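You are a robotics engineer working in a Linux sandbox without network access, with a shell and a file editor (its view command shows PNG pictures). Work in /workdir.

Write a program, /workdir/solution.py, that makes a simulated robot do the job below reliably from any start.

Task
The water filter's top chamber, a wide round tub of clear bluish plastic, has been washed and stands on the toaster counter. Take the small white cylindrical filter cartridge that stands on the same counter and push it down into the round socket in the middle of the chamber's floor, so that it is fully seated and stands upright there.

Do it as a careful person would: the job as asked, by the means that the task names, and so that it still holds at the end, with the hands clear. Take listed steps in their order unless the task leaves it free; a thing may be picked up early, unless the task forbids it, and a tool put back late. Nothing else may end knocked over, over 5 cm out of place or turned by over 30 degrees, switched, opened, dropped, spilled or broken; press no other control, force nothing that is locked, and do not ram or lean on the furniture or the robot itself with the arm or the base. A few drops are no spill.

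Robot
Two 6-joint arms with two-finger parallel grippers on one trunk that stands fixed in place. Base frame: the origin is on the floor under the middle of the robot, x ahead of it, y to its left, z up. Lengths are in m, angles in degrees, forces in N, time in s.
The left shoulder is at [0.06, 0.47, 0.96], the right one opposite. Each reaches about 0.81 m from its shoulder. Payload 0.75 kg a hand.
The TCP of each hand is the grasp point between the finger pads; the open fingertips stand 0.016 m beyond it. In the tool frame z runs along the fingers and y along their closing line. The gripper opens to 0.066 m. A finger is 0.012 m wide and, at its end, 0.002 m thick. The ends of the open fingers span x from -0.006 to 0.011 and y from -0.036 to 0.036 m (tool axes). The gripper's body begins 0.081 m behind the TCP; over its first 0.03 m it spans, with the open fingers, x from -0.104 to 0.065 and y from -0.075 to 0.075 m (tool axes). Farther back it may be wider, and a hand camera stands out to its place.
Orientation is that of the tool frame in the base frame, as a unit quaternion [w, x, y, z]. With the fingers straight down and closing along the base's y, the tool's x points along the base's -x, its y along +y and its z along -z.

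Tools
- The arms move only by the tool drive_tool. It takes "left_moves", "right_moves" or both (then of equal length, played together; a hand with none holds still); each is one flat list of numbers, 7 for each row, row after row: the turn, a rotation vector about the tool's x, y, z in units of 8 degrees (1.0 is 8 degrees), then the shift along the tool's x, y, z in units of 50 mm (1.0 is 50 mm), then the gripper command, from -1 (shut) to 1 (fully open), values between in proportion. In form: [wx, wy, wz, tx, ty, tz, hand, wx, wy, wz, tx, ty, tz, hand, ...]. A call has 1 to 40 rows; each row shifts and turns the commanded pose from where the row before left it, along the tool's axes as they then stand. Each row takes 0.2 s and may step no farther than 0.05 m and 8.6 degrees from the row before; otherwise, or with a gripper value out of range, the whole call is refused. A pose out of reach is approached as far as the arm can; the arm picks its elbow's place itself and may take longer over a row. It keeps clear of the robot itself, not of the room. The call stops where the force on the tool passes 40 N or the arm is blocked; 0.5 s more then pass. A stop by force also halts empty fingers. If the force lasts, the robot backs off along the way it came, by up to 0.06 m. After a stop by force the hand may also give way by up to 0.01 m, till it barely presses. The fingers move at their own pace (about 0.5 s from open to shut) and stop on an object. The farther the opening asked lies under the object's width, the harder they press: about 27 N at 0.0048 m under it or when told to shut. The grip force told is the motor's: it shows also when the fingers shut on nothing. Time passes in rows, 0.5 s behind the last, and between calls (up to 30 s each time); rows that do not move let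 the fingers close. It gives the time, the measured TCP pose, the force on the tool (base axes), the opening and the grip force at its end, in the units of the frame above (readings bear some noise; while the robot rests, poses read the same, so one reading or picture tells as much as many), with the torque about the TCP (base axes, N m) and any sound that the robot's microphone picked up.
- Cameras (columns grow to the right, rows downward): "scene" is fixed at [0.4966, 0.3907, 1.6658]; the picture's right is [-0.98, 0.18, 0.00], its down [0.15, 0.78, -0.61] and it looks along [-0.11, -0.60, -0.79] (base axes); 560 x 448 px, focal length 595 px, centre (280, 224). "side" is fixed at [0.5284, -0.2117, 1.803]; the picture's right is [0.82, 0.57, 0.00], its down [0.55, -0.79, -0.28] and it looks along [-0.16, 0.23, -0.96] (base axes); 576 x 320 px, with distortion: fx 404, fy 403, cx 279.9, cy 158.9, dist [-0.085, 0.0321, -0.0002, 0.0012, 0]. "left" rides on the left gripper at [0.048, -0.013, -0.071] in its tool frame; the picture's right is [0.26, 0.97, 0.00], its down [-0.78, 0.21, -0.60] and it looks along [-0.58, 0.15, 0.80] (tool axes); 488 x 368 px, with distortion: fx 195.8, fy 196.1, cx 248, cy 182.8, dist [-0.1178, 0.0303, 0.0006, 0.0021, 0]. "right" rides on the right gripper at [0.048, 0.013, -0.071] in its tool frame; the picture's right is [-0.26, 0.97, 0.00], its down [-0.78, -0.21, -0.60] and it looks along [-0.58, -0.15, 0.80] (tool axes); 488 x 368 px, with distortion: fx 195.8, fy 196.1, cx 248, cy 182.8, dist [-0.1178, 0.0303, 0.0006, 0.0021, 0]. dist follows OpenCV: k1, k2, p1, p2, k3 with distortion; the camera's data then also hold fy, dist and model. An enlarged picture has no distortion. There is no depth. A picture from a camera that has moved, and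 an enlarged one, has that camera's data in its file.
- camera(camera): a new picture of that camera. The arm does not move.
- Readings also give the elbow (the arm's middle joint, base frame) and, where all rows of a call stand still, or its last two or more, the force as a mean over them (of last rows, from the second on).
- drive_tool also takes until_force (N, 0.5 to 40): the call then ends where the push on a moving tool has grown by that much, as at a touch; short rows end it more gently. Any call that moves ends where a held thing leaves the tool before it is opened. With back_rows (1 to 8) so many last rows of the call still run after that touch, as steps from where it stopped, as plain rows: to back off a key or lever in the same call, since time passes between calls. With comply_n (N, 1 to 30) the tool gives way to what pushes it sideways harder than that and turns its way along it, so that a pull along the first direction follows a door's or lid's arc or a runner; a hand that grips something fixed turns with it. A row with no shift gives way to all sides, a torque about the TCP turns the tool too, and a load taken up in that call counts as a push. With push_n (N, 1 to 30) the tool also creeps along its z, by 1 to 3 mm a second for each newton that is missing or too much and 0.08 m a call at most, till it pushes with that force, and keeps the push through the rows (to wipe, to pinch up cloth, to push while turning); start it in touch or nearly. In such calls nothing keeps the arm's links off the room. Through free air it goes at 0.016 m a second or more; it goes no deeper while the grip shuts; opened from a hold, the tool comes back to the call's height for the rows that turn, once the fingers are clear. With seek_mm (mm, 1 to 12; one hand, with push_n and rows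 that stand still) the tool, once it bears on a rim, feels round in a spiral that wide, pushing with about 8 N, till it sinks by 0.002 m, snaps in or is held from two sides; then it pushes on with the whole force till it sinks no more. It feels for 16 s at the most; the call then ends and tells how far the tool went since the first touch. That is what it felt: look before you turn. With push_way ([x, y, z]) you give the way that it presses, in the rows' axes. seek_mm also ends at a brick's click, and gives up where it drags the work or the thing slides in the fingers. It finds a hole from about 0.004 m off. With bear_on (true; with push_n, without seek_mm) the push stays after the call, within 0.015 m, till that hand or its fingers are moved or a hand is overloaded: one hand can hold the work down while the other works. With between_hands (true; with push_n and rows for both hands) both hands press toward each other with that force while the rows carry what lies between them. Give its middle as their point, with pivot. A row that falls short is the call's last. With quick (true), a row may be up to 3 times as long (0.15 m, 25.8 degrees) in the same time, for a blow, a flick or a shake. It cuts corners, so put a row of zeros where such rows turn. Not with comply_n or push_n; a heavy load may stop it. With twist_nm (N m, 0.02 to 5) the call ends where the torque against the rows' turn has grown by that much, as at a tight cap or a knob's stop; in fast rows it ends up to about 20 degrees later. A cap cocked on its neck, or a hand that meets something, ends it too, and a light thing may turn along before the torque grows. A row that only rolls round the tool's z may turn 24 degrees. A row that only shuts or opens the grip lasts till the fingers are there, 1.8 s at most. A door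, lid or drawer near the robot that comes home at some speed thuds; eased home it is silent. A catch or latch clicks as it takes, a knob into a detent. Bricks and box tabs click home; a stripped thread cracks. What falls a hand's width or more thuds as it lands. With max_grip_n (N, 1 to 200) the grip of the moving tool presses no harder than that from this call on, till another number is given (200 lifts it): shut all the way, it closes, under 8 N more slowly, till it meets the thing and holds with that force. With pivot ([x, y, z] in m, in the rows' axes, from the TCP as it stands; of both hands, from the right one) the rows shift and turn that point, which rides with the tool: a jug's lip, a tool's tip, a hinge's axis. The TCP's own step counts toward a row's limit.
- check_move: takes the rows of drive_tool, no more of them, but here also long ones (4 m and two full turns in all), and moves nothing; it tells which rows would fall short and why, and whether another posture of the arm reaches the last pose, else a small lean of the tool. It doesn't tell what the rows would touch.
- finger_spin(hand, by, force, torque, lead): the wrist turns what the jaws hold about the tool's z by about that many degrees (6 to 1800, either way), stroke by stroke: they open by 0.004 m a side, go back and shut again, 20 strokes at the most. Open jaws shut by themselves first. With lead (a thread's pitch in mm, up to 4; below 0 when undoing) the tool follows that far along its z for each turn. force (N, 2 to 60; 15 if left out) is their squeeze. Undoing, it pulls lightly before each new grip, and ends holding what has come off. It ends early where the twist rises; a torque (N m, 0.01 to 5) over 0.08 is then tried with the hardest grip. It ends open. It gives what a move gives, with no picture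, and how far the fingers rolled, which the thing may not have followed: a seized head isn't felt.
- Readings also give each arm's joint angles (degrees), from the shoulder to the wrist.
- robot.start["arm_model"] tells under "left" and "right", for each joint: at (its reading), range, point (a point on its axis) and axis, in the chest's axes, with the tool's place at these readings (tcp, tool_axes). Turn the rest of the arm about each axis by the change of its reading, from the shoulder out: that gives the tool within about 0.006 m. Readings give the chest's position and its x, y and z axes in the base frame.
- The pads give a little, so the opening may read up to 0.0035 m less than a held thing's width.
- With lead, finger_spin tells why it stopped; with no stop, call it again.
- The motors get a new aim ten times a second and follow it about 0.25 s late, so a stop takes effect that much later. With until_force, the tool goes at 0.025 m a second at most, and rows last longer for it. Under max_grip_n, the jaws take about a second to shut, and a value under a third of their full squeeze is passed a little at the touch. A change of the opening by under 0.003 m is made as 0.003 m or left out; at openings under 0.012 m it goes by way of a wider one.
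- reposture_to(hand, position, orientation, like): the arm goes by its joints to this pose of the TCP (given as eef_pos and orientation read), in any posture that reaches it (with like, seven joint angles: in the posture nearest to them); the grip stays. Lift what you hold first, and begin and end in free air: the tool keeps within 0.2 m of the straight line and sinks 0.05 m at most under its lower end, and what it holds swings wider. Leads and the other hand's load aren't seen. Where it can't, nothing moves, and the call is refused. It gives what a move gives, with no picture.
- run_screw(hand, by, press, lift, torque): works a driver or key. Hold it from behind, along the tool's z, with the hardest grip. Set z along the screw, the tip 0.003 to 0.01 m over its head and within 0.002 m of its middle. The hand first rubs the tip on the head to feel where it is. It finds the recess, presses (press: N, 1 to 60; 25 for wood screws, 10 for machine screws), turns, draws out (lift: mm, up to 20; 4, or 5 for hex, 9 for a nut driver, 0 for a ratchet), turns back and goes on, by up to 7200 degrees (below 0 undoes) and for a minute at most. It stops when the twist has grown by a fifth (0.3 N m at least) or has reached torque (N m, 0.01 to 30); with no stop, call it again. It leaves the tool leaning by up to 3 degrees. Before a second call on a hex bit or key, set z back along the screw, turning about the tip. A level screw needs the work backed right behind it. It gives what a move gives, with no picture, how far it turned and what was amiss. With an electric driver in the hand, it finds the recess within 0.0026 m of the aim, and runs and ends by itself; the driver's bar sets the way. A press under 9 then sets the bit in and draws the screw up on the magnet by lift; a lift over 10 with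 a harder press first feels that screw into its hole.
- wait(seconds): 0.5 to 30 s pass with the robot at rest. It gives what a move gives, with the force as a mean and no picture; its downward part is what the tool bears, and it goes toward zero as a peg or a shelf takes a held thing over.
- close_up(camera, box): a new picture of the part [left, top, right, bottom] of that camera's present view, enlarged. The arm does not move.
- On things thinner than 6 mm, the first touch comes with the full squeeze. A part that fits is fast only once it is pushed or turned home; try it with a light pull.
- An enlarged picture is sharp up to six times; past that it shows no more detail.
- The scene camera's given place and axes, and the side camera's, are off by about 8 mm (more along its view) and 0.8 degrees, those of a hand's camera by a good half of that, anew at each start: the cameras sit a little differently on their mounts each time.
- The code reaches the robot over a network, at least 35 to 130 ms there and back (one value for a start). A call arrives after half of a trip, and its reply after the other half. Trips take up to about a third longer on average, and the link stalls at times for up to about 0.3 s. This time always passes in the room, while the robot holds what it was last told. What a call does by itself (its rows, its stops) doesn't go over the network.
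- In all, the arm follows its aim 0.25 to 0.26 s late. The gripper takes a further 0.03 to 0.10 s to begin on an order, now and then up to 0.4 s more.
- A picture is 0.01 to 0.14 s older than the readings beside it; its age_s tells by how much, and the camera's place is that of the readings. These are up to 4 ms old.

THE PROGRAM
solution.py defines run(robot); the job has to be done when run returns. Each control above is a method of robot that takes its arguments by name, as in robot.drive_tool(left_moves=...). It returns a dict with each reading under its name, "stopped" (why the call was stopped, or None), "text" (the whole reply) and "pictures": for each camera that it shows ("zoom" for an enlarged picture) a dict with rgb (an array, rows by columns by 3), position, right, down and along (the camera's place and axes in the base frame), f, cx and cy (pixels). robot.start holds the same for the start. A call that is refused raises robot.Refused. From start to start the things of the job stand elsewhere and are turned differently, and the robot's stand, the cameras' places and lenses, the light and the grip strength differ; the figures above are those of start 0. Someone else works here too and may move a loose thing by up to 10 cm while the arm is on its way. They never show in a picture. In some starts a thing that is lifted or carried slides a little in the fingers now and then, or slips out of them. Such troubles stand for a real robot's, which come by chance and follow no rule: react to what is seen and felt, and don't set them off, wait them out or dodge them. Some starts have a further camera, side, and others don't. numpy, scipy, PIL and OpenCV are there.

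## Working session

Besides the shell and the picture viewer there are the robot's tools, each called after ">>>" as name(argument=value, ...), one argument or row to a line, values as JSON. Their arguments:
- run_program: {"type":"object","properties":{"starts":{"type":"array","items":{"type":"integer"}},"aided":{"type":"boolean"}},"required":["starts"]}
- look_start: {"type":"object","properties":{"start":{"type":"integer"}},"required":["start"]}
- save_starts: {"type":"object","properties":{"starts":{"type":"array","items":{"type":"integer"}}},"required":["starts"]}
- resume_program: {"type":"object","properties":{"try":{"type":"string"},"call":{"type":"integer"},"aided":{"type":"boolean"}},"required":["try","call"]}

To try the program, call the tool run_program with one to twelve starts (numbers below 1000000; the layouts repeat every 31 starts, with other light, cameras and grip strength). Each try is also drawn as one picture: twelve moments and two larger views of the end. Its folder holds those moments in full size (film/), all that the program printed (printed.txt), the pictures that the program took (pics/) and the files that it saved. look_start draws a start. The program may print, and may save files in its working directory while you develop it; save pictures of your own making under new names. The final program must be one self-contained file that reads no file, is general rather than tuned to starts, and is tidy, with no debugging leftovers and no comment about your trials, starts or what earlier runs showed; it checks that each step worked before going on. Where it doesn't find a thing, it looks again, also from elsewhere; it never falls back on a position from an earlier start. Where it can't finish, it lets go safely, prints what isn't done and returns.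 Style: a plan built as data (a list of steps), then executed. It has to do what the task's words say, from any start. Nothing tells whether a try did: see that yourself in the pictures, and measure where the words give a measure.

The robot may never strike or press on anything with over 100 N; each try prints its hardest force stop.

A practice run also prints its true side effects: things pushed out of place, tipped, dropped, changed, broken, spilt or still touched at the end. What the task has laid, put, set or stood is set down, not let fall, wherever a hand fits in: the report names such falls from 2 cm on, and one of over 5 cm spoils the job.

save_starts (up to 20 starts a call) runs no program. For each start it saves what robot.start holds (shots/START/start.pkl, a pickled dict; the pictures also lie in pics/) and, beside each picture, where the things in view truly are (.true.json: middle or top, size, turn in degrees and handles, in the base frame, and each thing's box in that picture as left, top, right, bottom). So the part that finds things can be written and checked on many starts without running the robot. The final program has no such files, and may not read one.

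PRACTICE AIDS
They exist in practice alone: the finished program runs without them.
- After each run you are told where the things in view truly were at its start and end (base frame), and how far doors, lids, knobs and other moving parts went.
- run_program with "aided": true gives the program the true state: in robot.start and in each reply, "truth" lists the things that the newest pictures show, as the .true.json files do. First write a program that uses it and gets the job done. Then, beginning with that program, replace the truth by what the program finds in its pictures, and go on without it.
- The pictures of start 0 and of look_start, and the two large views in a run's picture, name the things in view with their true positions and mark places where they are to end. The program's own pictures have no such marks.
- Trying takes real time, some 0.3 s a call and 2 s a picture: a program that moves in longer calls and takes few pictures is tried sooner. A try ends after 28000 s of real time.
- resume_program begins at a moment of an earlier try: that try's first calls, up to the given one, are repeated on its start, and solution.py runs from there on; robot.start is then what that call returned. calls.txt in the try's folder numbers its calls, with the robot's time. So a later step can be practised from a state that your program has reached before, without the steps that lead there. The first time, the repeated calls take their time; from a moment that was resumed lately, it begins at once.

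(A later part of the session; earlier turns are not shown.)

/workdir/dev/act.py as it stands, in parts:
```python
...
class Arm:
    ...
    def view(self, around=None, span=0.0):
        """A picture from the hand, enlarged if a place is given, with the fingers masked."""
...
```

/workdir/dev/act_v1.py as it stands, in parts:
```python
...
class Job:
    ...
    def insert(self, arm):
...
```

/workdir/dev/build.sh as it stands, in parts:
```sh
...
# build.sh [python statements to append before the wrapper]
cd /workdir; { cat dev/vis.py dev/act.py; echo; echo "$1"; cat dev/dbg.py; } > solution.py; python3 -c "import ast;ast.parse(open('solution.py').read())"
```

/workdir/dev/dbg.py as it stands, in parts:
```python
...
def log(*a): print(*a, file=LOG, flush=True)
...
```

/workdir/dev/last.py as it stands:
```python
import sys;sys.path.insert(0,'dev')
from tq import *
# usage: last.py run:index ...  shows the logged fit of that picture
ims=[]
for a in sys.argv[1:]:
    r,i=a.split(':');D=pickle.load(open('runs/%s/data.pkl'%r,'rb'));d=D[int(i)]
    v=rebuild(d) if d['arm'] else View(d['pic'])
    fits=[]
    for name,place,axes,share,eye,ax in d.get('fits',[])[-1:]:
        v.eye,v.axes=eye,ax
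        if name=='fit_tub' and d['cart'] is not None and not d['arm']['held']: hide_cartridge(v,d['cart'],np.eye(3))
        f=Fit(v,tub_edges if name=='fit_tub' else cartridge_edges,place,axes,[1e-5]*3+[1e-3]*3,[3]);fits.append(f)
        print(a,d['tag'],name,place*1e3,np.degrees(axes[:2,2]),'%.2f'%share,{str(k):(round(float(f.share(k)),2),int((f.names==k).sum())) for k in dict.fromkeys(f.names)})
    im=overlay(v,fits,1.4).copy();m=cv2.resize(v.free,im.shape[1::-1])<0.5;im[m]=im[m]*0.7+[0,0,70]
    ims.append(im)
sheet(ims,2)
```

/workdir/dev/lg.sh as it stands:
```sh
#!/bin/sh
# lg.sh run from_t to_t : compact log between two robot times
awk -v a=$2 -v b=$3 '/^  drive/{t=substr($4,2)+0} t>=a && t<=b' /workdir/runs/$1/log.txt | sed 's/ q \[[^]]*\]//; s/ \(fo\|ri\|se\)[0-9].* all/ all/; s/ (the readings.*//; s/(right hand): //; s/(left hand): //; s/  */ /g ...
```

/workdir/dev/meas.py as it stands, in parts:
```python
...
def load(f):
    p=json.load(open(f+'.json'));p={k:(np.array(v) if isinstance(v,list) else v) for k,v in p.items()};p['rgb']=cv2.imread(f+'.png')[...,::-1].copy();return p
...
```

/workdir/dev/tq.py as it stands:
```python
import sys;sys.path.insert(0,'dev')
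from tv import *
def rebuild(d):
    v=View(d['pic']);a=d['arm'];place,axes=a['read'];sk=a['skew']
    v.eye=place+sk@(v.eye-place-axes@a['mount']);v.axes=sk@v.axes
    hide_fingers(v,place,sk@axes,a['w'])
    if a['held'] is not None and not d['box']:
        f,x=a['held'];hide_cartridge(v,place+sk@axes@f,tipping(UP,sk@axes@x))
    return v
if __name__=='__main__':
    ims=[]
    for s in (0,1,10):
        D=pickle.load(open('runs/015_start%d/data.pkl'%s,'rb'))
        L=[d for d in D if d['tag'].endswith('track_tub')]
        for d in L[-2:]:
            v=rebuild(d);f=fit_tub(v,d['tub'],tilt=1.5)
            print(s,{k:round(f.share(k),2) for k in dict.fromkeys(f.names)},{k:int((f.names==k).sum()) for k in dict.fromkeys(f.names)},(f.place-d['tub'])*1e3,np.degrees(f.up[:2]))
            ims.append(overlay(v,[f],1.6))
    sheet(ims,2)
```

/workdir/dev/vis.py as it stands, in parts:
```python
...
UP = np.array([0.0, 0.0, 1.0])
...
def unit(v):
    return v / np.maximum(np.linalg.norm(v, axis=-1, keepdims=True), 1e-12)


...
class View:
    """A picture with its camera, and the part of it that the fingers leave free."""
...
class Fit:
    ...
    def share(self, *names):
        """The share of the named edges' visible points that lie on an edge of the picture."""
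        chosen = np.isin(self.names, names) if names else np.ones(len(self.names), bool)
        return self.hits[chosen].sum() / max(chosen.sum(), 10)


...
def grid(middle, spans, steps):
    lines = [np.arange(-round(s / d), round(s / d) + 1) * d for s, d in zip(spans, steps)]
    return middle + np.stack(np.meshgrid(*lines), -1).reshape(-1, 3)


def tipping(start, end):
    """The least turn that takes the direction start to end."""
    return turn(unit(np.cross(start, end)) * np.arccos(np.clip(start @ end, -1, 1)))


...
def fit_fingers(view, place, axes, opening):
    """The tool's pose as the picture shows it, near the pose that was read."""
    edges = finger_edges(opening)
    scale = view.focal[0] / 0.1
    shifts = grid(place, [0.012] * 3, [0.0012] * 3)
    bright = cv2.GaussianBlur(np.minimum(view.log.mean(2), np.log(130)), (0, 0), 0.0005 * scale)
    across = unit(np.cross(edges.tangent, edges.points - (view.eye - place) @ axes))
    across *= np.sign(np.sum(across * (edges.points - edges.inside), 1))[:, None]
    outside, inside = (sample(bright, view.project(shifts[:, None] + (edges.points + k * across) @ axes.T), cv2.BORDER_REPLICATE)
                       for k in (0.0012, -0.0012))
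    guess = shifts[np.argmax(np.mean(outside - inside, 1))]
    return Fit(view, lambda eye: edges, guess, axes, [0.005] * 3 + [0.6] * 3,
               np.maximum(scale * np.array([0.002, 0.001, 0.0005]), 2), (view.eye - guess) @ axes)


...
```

View /workdir/m.png

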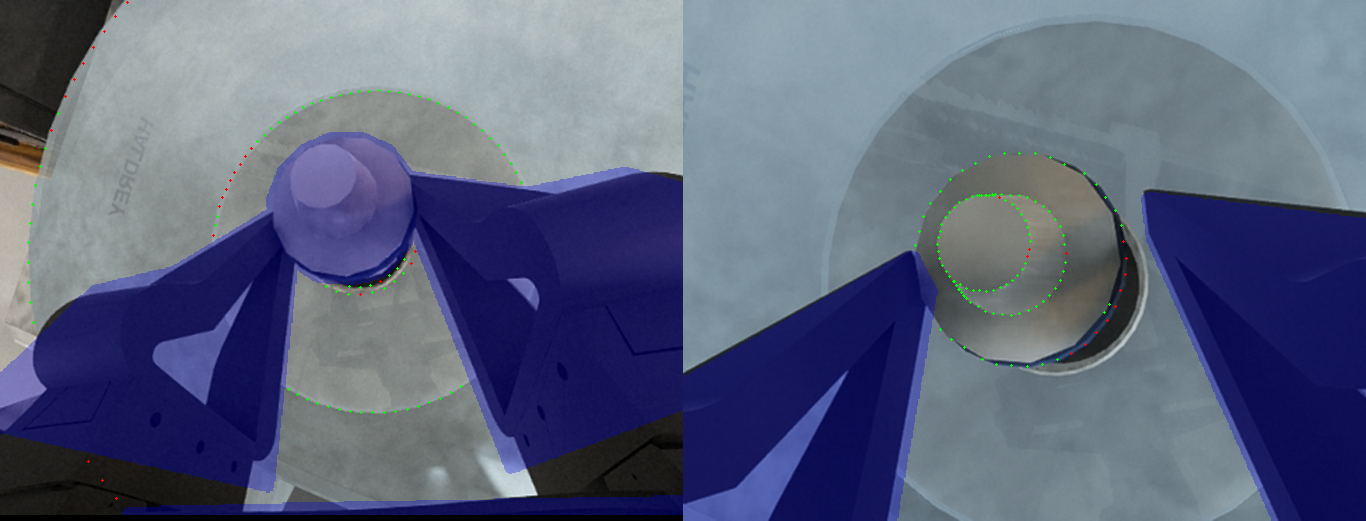

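```bash
cd /workdir; python3 - <<'E'
import pickle
d=pickle.load(open('runs/023_start9/data.pkl','rb'))
print([(i,x['tag'],x['time']) for i,x in enumerate(d) if 164<x['time']<167])
E
python3 dev/last.py 023_start3:25 023_start3:26 023_start9:$(python3 -c "
import pickle
d=pickle.load(open('runs/023_start9/data.pkl','rb'))
print([i for i,x in enumerate(d) if 166<x['time']<167][0])") 023_start3:0 2>&1 | cut -c1-250
```

```text
[(63, '/pick/see_held', 164.1), (64, '/lift/see_held', 166.6)]
023_start3:25 /pick/see_cartridge fit_cartridge [ 481.7 -232.3  930.4] [0.  0.1] 0.86 {'foot': (0.4, 8), 'seal': (1.0, 17), 'shoulder': (0.94, 16), 'neck': (0.96, 25), 'knob': (0.88, 42), 'side': (0.5, 16)}
023_start3:26 /pick/see_held fit_cartridge [ 483.7 -232.7  902.9] [-1.5 -0.3] 0.38 {'seal': (0.64, 14), 'shoulder': (0.41, 17), 'neck': (0.38, 29), 'knob': (0.45, 42), 'side': (0.42, 12)}
023_start9:64 /lift/see_held fit_cartridge [515.7 -81.2 937.1] [-17.5  -1.9] 0.40 {'shoulder': (0.39, 28), 'neck': (0.3, 23), 'knob': (0.47, 30), 'side': (0.5, 6)}
```

View /workdir/m.png

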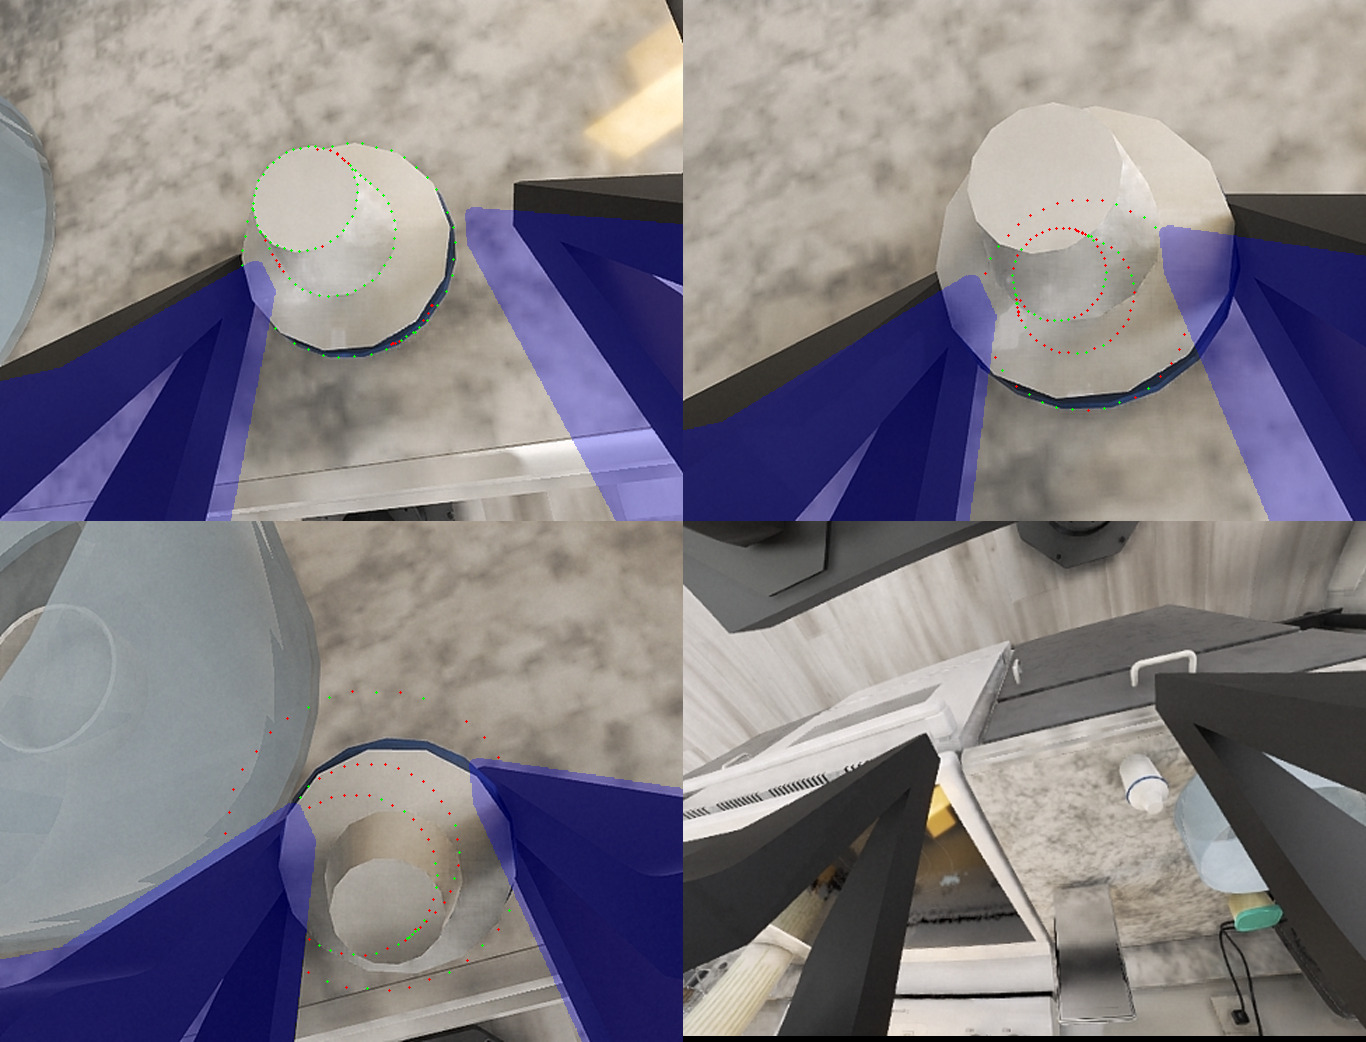

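```bash
cd /workdir; grep -H 'fingers \[' runs/02[123]_start*/log.txt | sed 's/runs.//; s/.log.txt//' | awk '{printf "%s | ", $0} NR%3==0{print ""}'; echo; cat dev/tq.py | head -40; cat dev/tf2.py | head -40
```

```text
021_start0:  fingers [-0.6 -0.9  0. ] 1.00 | 021_start0:  fingers [-2.3 -0.8  3.1] 1.00 | 021_start2:  fingers [-2.4 -4.6  3.8] 1.00 | 
021_start2:  fingers [ 1.8 -3.6 -3.6] 1.00 | 021_start3:  fingers [10.1  1.  -7.1] 0.61 | 021_start3:  fingers [ 11.5   5.9 -15.8] 1.00 | 
021_start5:  fingers [ 0.1 -0.6  2.9] 1.00 | 021_start5:  fingers [-1.5  1.2  7.2] 1.00 | 021_start7:  fingers [ 2.8  1.2 -0.4] 1.00 | 
021_start9:  fingers [ 1.2  3.4 -1.7] 1.00 | 021_start9:  fingers [ 5.   0.8 -9.4] 0.99 | 022_start0:  fingers [-0.6 -1.1 -0.5] 1.00 | 
022_start0:  fingers [-2.1 -0.6  2.8] 1.00 | 022_start4:  fingers [-1.6  5.8  4.5] 1.00 | 022_start4:  fingers [1.4 3.5 2.9] 1.00 | 
022_start5:  fingers [-0.3 -0.6  2.8] 1.00 | 022_start5:  fingers [-1.3  1.5  6.7] 0.99 | 022_start6:  fingers [ 0.7  3.5 -2. ] 1.00 | 
022_start7:  fingers [ 3.3  0.9 -0.2] 1.00 | 022_start9:  fingers [ 1.   3.3 -1.7] 1.00 | 022_start9:  fingers [ 4.8  0.7 -9.2] 1.00 | 
023_start13:  fingers [ 1.5 -2.8  1.8] 1.00 | 023_start3:  fingers [0. 0. 0.] 0.00 | 023_start5:  fingers [-0.  -0.6  2.6] 1.00 | 
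023_start7:  fingers [ 3.2  0.6 -0.1] 1.00 | 023_start9:  fingers [ 0.9  3.2 -1.6] 1.00 | 
import sys;sys.path.insert(0,'dev')
from tv import *
def rebuild(d):
    v=View(d['pic']);a=d['arm'];place,axes=a['read'];sk=a['skew']
    v.eye=place+sk@(v.eye-place-axes@a['mount']);v.axes=sk@v.axes
    hide_fingers(v,place,sk@axes,a['w'])
    if a['held'] is not None and not d['box']:
        f,x=a['held'];hide_cartridge(v,place+sk@axes@f,tipping(UP,sk@axes@x))
    return v
if __name__=='__main__':
    ims=[]
    for s in (0,1,10):
        D=pickle.load(open('runs/015_start%d/data.pkl'%s,'rb'))
        L=[d for d in D if d['tag'].endswith('track_tub')]
        for d in L[-2:]:
            v=rebuild(d);f=fit_tub(v,d['tub'],tilt=1.5)
            print(s,{k:round(f.share(k),2) for k in dict.fromkeys(f.names)},{k:int((f.names==k).sum()) for k in dict.fromkeys(f.names)},(f.place-d['tub'])*1e3,np.degrees(f.up[:2]))
            ims.append(overlay(v,[f],1.6))
    sheet(ims,2)
import sys,pickle,time;sys.path.insert(0,'dev')
from tv import *
D=pickle.load(open('runs/011_start0/data.pkl','rb'))
g=lambda t:[x for x in D['shots'] if x['tag']==t and x['box']][-1]
for name,data in (('ridge',(('near',-1,[(118,152),(0,212)]),('near',1,[(365,89),(488,100)]),('held',-1,[(202,130),(0,260)]),('held',1,[(267,111),(488,180)]))),
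  ('lower',(('near',-1,[(132,180),(85,372)]),('near',1,[(366,122),(488,358)]),('held',-1,[(212,175),(200,372)])))):
  N=[]
  for t,s,uv in data:
    x=g(t);v=View(x['pic']);p,R=x['pose'];r=v.ray(np.array(uv))@R;n=unit(np.cross(*r))*[1,s,1];N.append(n)
  N=np.array(N);d=np.linalg.svd(N)[2][-1];print(name,d/d[2]*-56.5,np.degrees(N@d))
```

```bash
cd /workdir; python3 - <<'E'
v=open('dev/vis.py').read()
a="shifts = grid(place, [0.012] * 3, [0.0012] * 3)"
assert a in v
v=v.replace(a,"sight = tipping(UP, unit(place - view.eye))\n    shifts = place + grid(np.zeros(3), [0.014, 0.014, 0.03], [0.0012, 0.0012, 0.002]) @ sight.T")
open('dev/vis.py','w').write(v)
E
head -5 dev/tv.py; cat > dev/tf3.py <<'E'
import sys,glob,time;sys.path.insert(0,'dev')
from tq import *
D=pickle.load(open('runs/023_start3/data.pkl','rb'))
for d in [d for d in D if d['arm'] and d['box'] and d['tag'] in('/pick','/survey/sight_tub')][:8]:
    v=View(d['pic']);p,R=d['arm']['read'];t=time.time();f=fit_fingers(v,p,R,d['arm']['w']);print(R.T@(f.place-p)*1e3,'%.2f %.1fs'%(f.share(),time.time()-t))
for n in sorted(glob.glob('shots/*/start.pkl'),key=lambda n:int(n.split('/')[1])):
    s=pickle.load(open(n,'rb'));out=[]
    for side in('right','left'):
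        v=View(s['pictures'][side]);w,x,y,z=s[side+'_orientation'];R=Rotation.from_quat([x,y,z,w]).as_matrix();p=np.array(s[side+'_eef_pos'])
        f=fit_fingers(v,p,R,s[side+'_gripper_width']);out.append('%s %.2f'%(np.round(R.T@(f.place-p)*1e3),f.share()))
    print(n.split('/')[1],*out,end=' | ')
E
python3 dev/tf3.py
```

```text
import sys,pickle,time;sys.path.insert(0,'dev')
from vis import *
from base import truth,quat
np.set_printoptions(precision=1,suppress=True,linewidth=200)
def overlay(view,fits,k=2,crop=None):
[ 12.3   4.6 -15. ] 1.00 0.6s
[ 11.6   5.6 -16. ] 1.00 0.3s
[ 11.5   5.7 -16. ] 1.00 0.4s
[ 11.6   6.  -15.8] 1.00 0.3s
[ 10.9   6.3 -15.7] 0.98 0.4s
[ 11.6   6.  -15.7] 1.00 0.4s
[ 12.    5.9 -15.6] 1.00 0.6s
[ 11.5   5.6 -15.7] 1.00 0.4s
0 [ 0. -2. -0.] 0.87 [-2. -1.  2.] 0.87 | 1 [2. 0. 7.] 0.86 [-1.  2.  3.] 0.81 | 2 [-2. -7.  3.] 0.93 [ 1. -3. -4.] 0.81 | 3 [ 13.   7. -15.] 0.96 [-2.  4.  3.] 0.81 | 4 [-2.  4.  3.] 0.89 [1. 3. 3.] 0.84 | 5 [-2.  2.  1.] 0.96 [-1.  1.  7.] 0.81 | 6 [ 0.  6. -4.] 0.79 [ 0. -3. -1.] 0.77 | 7 [ 1.  1. -2.] 0.94 [10. -4. -9.] 0.76 | 8 [ 1. -5.  4.] 0.91 [-4.  1.  1.] 0.82 | 9 [-0.  6. -3.] 0.98 [ 6.  0. -9.] 0.82 | 10 [0. 4. 1.] 0.86 [-0.  0.  0.] 0.74 | 11 [-6.  2. -1.] 0.92 [3. 1. 4.] 0.88 | 12 [ 3.  5. -7.] 0.86 [ 5.  1. -4.] 0.71 | 13 [ 3. -3.  2.] 0.78 [ -3.   4. -10.] 0.73 | 14 [ 0. -3.  2.] 0.97 [-4.  1. -3.] 0.79 | 15 [-2. -2. -4.] 0.75 [-0.  2. -6.] 0.74 | 16 [3. 1. 2.] 0.95 [ 4.  5. -2.] 0.75 | 17 [-3.  3.  4.] 0.92 [-5.  2. -2.] 0.73 | 18 [-3. -4. -2.] 0.91 [ 1. -3. -2.] 0.80 | 19 [ 0. -6.  7.] 0.96 [ 4. -1. -0.] 0.91 | 31 [ 0. -0.  5.] 0.84 [-4. -1. -2.] 0.84 | 32 [-4. -0.  4.] 0.89 [-5. -5.  3.] 0.83 | 33 [ 6. -1.  3.] 0.94 [ 6. -5. -2.] 0.76 | 34 [-3.  0. -0.] 0.86 [ 3.  1. -1.] 0.85 | 35 [ 2. -4. -0.] 0.89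 [-0. -0. -1.] 0.89 | 36 [ 4. -2. -0.] 0.95 [-10.  -0.  11.] 0.87 | 37 [ 8. -2. -2.] 0.80 [ 6. -1. -3.] 0.81 | 38 [ 6. -0. -4.] 0.93 [-1.  2.  3.] 0.72 | 39 [ 3. -5. -5.] 0.95 [ 5. -2. -1.] 0.78 | 40 [1. 0. 2.] 0.98 [-6. -1. -1.] 0.77 | 41 [ 0. -5. -3.] 0.88 [  3.   2. -12.] 0.69 | 42 [-2. -2. -2.] 0.97 [-4.  1.  4.] 0.71 | 43 [ 0. -1.  6.] 0.95 [-1.  2. -0.] 0.75 | 44 [1. 0. 1.] 0.70 [ 6. -2. -9.] 0.74 | 45 [1. 1. 2.] 0.87 [-1.  1.  4.] 0.83 | 46 [-0.  6. 12.] 0.66 [  6.  -7. -17.] 0.44 | 47 [-0.  2. -5.] 0.85 [-1.  5. -2.] 0.69 | 48 [-2.  3.  1.] 0.87 [-4.  3.  6.] 0.79 | 49 [ 1. -1. -2.] 0.90 [-3. -1. -3.] 0.74 | 50 [1. 2. 2.] 0.99 [ 12.   3. -10.] 0.61 | 
```

```bash
cd /workdir; cat > dev/bias.py <<'E'
import re,glob,sys,numpy as np
np.set_printoptions(precision=1,suppress=True)
A=[]
for f in sorted(glob.glob('runs/%s_start*/log.txt'%sys.argv[1])):
    rows=[]
    for l in open(f):
        m=re.search(r'drive (\w) n',l)
        if m: side=m[1]
        m=re.match(r'track foot \[(.*?)\] tub \[(.*?)\].*tilt (\d+) c-k \[(.*?)\]',l)
        if m:
            ft,tub,ck=(np.array(x.split(),float) for x in (m[1],m[2],m[4]))
            if ft[2]<60 and int(m[3])<=2:
                s=1 if side=='l' else -1
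                b=np.arctan2(tub[1]-470*s,tub[0]-60)+s*np.radians(13);e=ft-ck
                rows.append([e[0]*np.cos(b)+e[1]*np.sin(b),s*(-e[0]*np.sin(b)+e[1]*np.cos(b)),e[2]])
    if rows: print(f.split('/')[1],side,len(rows),np.mean(rows,0),np.std(rows,0));A+=rows
print(np.mean(A,0),np.std(A,0))
E
python3 dev/bias.py '0[12][1267]'; dev/lg.sh 023_start5 39 48 | head -8
```

```text
016_start1 r 3 [-1.2 -1.   2.1] [0.6 0.4 0.4]
016_start13 r 6 [-1.7 -0.1  2.4] [0.5 0.4 0.3]
017_start1 r 8 [-0.5 -0.5  2.2] [0.5 0.3 0.6]
017_start13 r 6 [-0.7 -0.3  2.1] [0.9 0.5 0.4]
021_start2 l 4 [-1.6  0.7  2.2] [0.2 1.  0.1]
021_start3 r 8 [-0.5  0.4  1.7] [0.9 0.7 0.3]
021_start5 l 8 [-0.8 -0.1  2.7] [0.8 0.4 0.4]
021_start9 r 2 [-0.9 -0.7  1. ] [0.3 0.2 0.2]
022_start0 l 5 [-2.2 -0.   1.8] [0.6 0.3 0.5]
022_start4 l 6 [-2.3  0.5  2.4] [0.4 0.3 0.4]
022_start5 l 5 [-1.7  0.3  2.3] [0.2 0.4 0.3]
022_start6 r 6 [-0.9 -0.3  2.1] [1.2 0.6 0.4]
[-1.2 -0.   2.1] [0.9 0.7 0.5]
 drive r n6 t39.4 [ 691.8 -172.4 1048.6] [13.9 66.7 0.4] D545 F [-16.7, -10.3, 0.2] w66.0 
see_cart [ 753.3 -158.3 911.8] [ 0.4 -0. ] [1.7 1.7] all0.82 TRUE c [ 758. -157. 947.] tilt 0 c-k [ 98. -267. 0.]
 drive r n5 t41.4 [ 728. -162.1 1006.5] [13.2 65.1 -0.1] D574 F [-20.5, -13.6, -0.7] w66.0 
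see_cart [ 755.1 -157.7 910.8] [0. 0.1] [1.8 1.6] all0.82 TRUE c [ 758. -157. 947.] tilt 0 c-k [ 98. -267. 0.]
 drive r n5 t43.6 [ 744.8 -158. 975.6] [13.3 68.4 -0.1] D579 F [-10.5, -4.1, 14.5] w66.0 
see_cart [ 757.4 -156.8 911.1] [ 0. -0.1] [1.8 1.6] all0.89 TRUE c [ 758. -157. 947.] tilt 0 c-k [ 98. -267. 0.]
 drive r n5 t46.0 [ 752.1 -153. 975.8] [12.7 68.4 -0.1] D587 F [11.7, 9.1, 0.8] w66.0 stopped in row 5 the force on the tool passed its limit at 40 N
!! SETBACK /pick the right arm was stopped: stopped in row 5 the force on the tool passed its limit at 40 N
```

```bash
cd /workdir; ls; ls dev; wc -l dev/vis.py dev/act.py dev/dbg.py; cat dev/build.sh; cat dev/dbg.py
```

```text
dev
m.png
m2.png
m_right.png
m_scene.png
m_side.png
pics
runs
shots
solution.py
start0
summ.py
act.py
act_v1.py
act_v2.py
base.py
bias.py
build.sh
cal.py
collect.py
dbg.py
exp1.py
exp2.py
exp3.py
exp4.py
exp5.py
exp6.py
exp7.py
fr.py
last.py
lg.sh
meas.py
mont.py
prof.py
prof2.py
prof3.py
reach.py
sl.py
sum.sh
t1.py
t2.py
tf.py
tf2.py
tf3.py
tq.py
ts.py
tt.py
tv.py
vis.py
  324 dev/vis.py
  637 dev/act.py
   77 dev/dbg.py
 1038 total
#!/bin/sh
# build.sh [python statements to append before the wrapper]
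cd /workdir; { cat dev/vis.py dev/act.py; echo; echo "$1"; cat dev/dbg.py; } > solution.py; python3 -c "import ast;ast.parse(open('solution.py').read())"


# ---- development wrapper
import pickle, traceback
np.set_printoptions(precision=1, suppress=True, linewidth=220)
DATA = []
LOG = open('log.txt', 'w')
def log(*a): print(*a, file=LOG, flush=True)
STATE = {'truth': {}, 'job': None, 'tag': ''}
class Spy:
    def __init__(s, robot): s.r = robot; s.start = robot.start; s.Refused = robot.Refused
    def __getattr__(s, name):
        def call(**kw):
            r = getattr(s.r, name)(**kw)
            t = r.get('truth') or []
            if isinstance(t, dict): t = t.get('things', [])
            for x in t: STATE['truth'][x['name']] = x
            if name in ('camera', 'close_up'):
                j = STATE['job']; arm = [a for a in getattr(j, 'arms', []) if a.side == kw['camera']]
                DATA.append(dict(tag=STATE['tag'], cam=kw['camera'], box=kw.get('box'), pic=list(r['pictures'].values())[0], truth=t, time=j.reply['time'],
                    arm=arm and dict(read=arm[0].reading(), skew=arm[0].skew, mount=arm[0].mount, w=arm[0].opening, held=arm[0].held), tub=getattr(j, 'tub', None), cart=getattr(j, 'cartridge', None)))
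            return r
        return call
def wrap(cls, name, after):
    f = getattr(cls, name)
    def g(self, *a, **k):
        old = STATE['tag']; STATE['tag'] = (old + '/' + name) if cls is Job else old
        try: out = f(self, *a, **k)
        finally: STATE['tag'] = old
        after(self, out, *a, **k); return out
    setattr(cls, name, g)
def tr(name):
    x = STATE['truth'].get(name)
    return np.array(x['centre']) * 1e3 if x else np.zeros(3), x['tilt'] if x else -1
def trs():
    c, t = tr('new filter cartridge'); k, _ = tr('filter top chamber')
    return 'TRUE c %s tilt %s c-k %s' % (c, t, c - k + [0, 0, 45 - 37])
def d_drive(a, out, rows, **k):
    r = a.job.reply
    log('  drive %s n%d t%.1f' % (a.side[0], len(rows), r['time']), a.place * 1e3, a.angles(a.place, a.axes), 'D%.0f' % (1e3 * a.stretch(a.place, a.axes)), 'F', r[a.side + '_contact_force'], 'w%.1f' % (a.opening * 1e3), 'q', np.round(r[a.side + '_joint angles'])[4:], out or '', [l for l in r['text'].split('\n') if re.search('sound|hear|click|thud|microph', l)] or '', k or '')
wrap(Arm, 'drive', d_drive)
def d_fing(a, o):
    if getattr(a, '_q', None) != a.mount_quality: log('  fingers', a.mount * 1e3, '%.2f' % a.mount_quality)
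    a._q = a.mount_quality
wrap(Arm, 'find_fingers', d_fing)
LAST = {}
def spyfit(name):
    f = globals()[name]
    def g(*a, **k):
        out = f(*a, **k); LAST[name] = out
        if DATA: DATA[-1].setdefault('fits', []).append((name, out.place, out.axes, out.share(), a[0].eye, a[0].axes))
        return out
    globals()[name] = g
spyfit('fit_tub'); spyfit('fit_cartridge')
def shares(n): f = LAST[n]; return ' '.join('%s%.2f' % (k[:2], f.share(k)) for k in dict.fromkeys(f.names)) + ' all%.2f' % f.share()
sk = lambda a: Rotation.from_matrix(a.skew).as_rotvec(degrees=True)[:2]
wrap(Job, 'see_tub', lambda j, o, a, *x: log('see_tub', o and j.tub * 1e3, sk(a), shares('fit_tub'), 'TRUE', tr('filter top chamber')[0]))
wrap(Job, 'see_cartridge', lambda j, o, a, *x, **k: log('see_cart', o is not None and j.cartridge * 1e3, o is not None and np.degrees(o.up[:2]), sk(a), shares('fit_cartridge'), trs()))
def d_held(j, o, a, *x, **k):
    foot, axis = a.held; d = PAD - foot; h = d @ axis
    log('held h%.1f' % (h * 1e3), (d - h * axis) * 1e3, 'lean %.1f roll %.1f' % (np.degrees(np.arctan2(axis[0], -axis[2])), np.degrees(axis[1])), shares('fit_cartridge'), trs())
wrap(Job, 'see_held', d_held)
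wrap(Job, 'track_tub', lambda j, o, a: log('track foot', a.held and (a.held_pose()[0] - j.tub) * 1e3, 'tub', j.tub * 1e3, sk(a), 'gap %.1f' % (1e3 * headroom(a.place, a.axes, j.tub, a.opening)), shares('fit_tub'), trs()))
wrap(Job, 'look_from_room', lambda j, o: log('room', j.tub is not None and j.tub * 1e3, j.cartridge is not None and j.cartridge * 1e3))
for n in 'survey sight_tub pick lift carry_to_tub enter_tub lower_into_socket let_go hold_knob press set_down withdraw inspect make_safe stand_up'.split():
    if hasattr(Job, n): wrap(Job, n, lambda j, o, *a, n=n: log('== done', n, 't', j.reply['time'], *[getattr(x, 'side', x) for x in a]))
_si = Setback.__init__
def si(self, *a): log('!! SETBACK', STATE['tag'], *a); _si(self, *a)
Setback.__init__ = si
_init = Job.__init__
def init(self, robot): STATE['job'] = self; _init(self, robot)
Job.__init__ = init
_run = run
def run(robot):
    try: _run(Spy(robot))
    except Exception: log(traceback.format_exc()); print(traceback.format_exc()[-100:])
    finally: pickle.dump(DATA, open('data.pkl', 'wb'))
```

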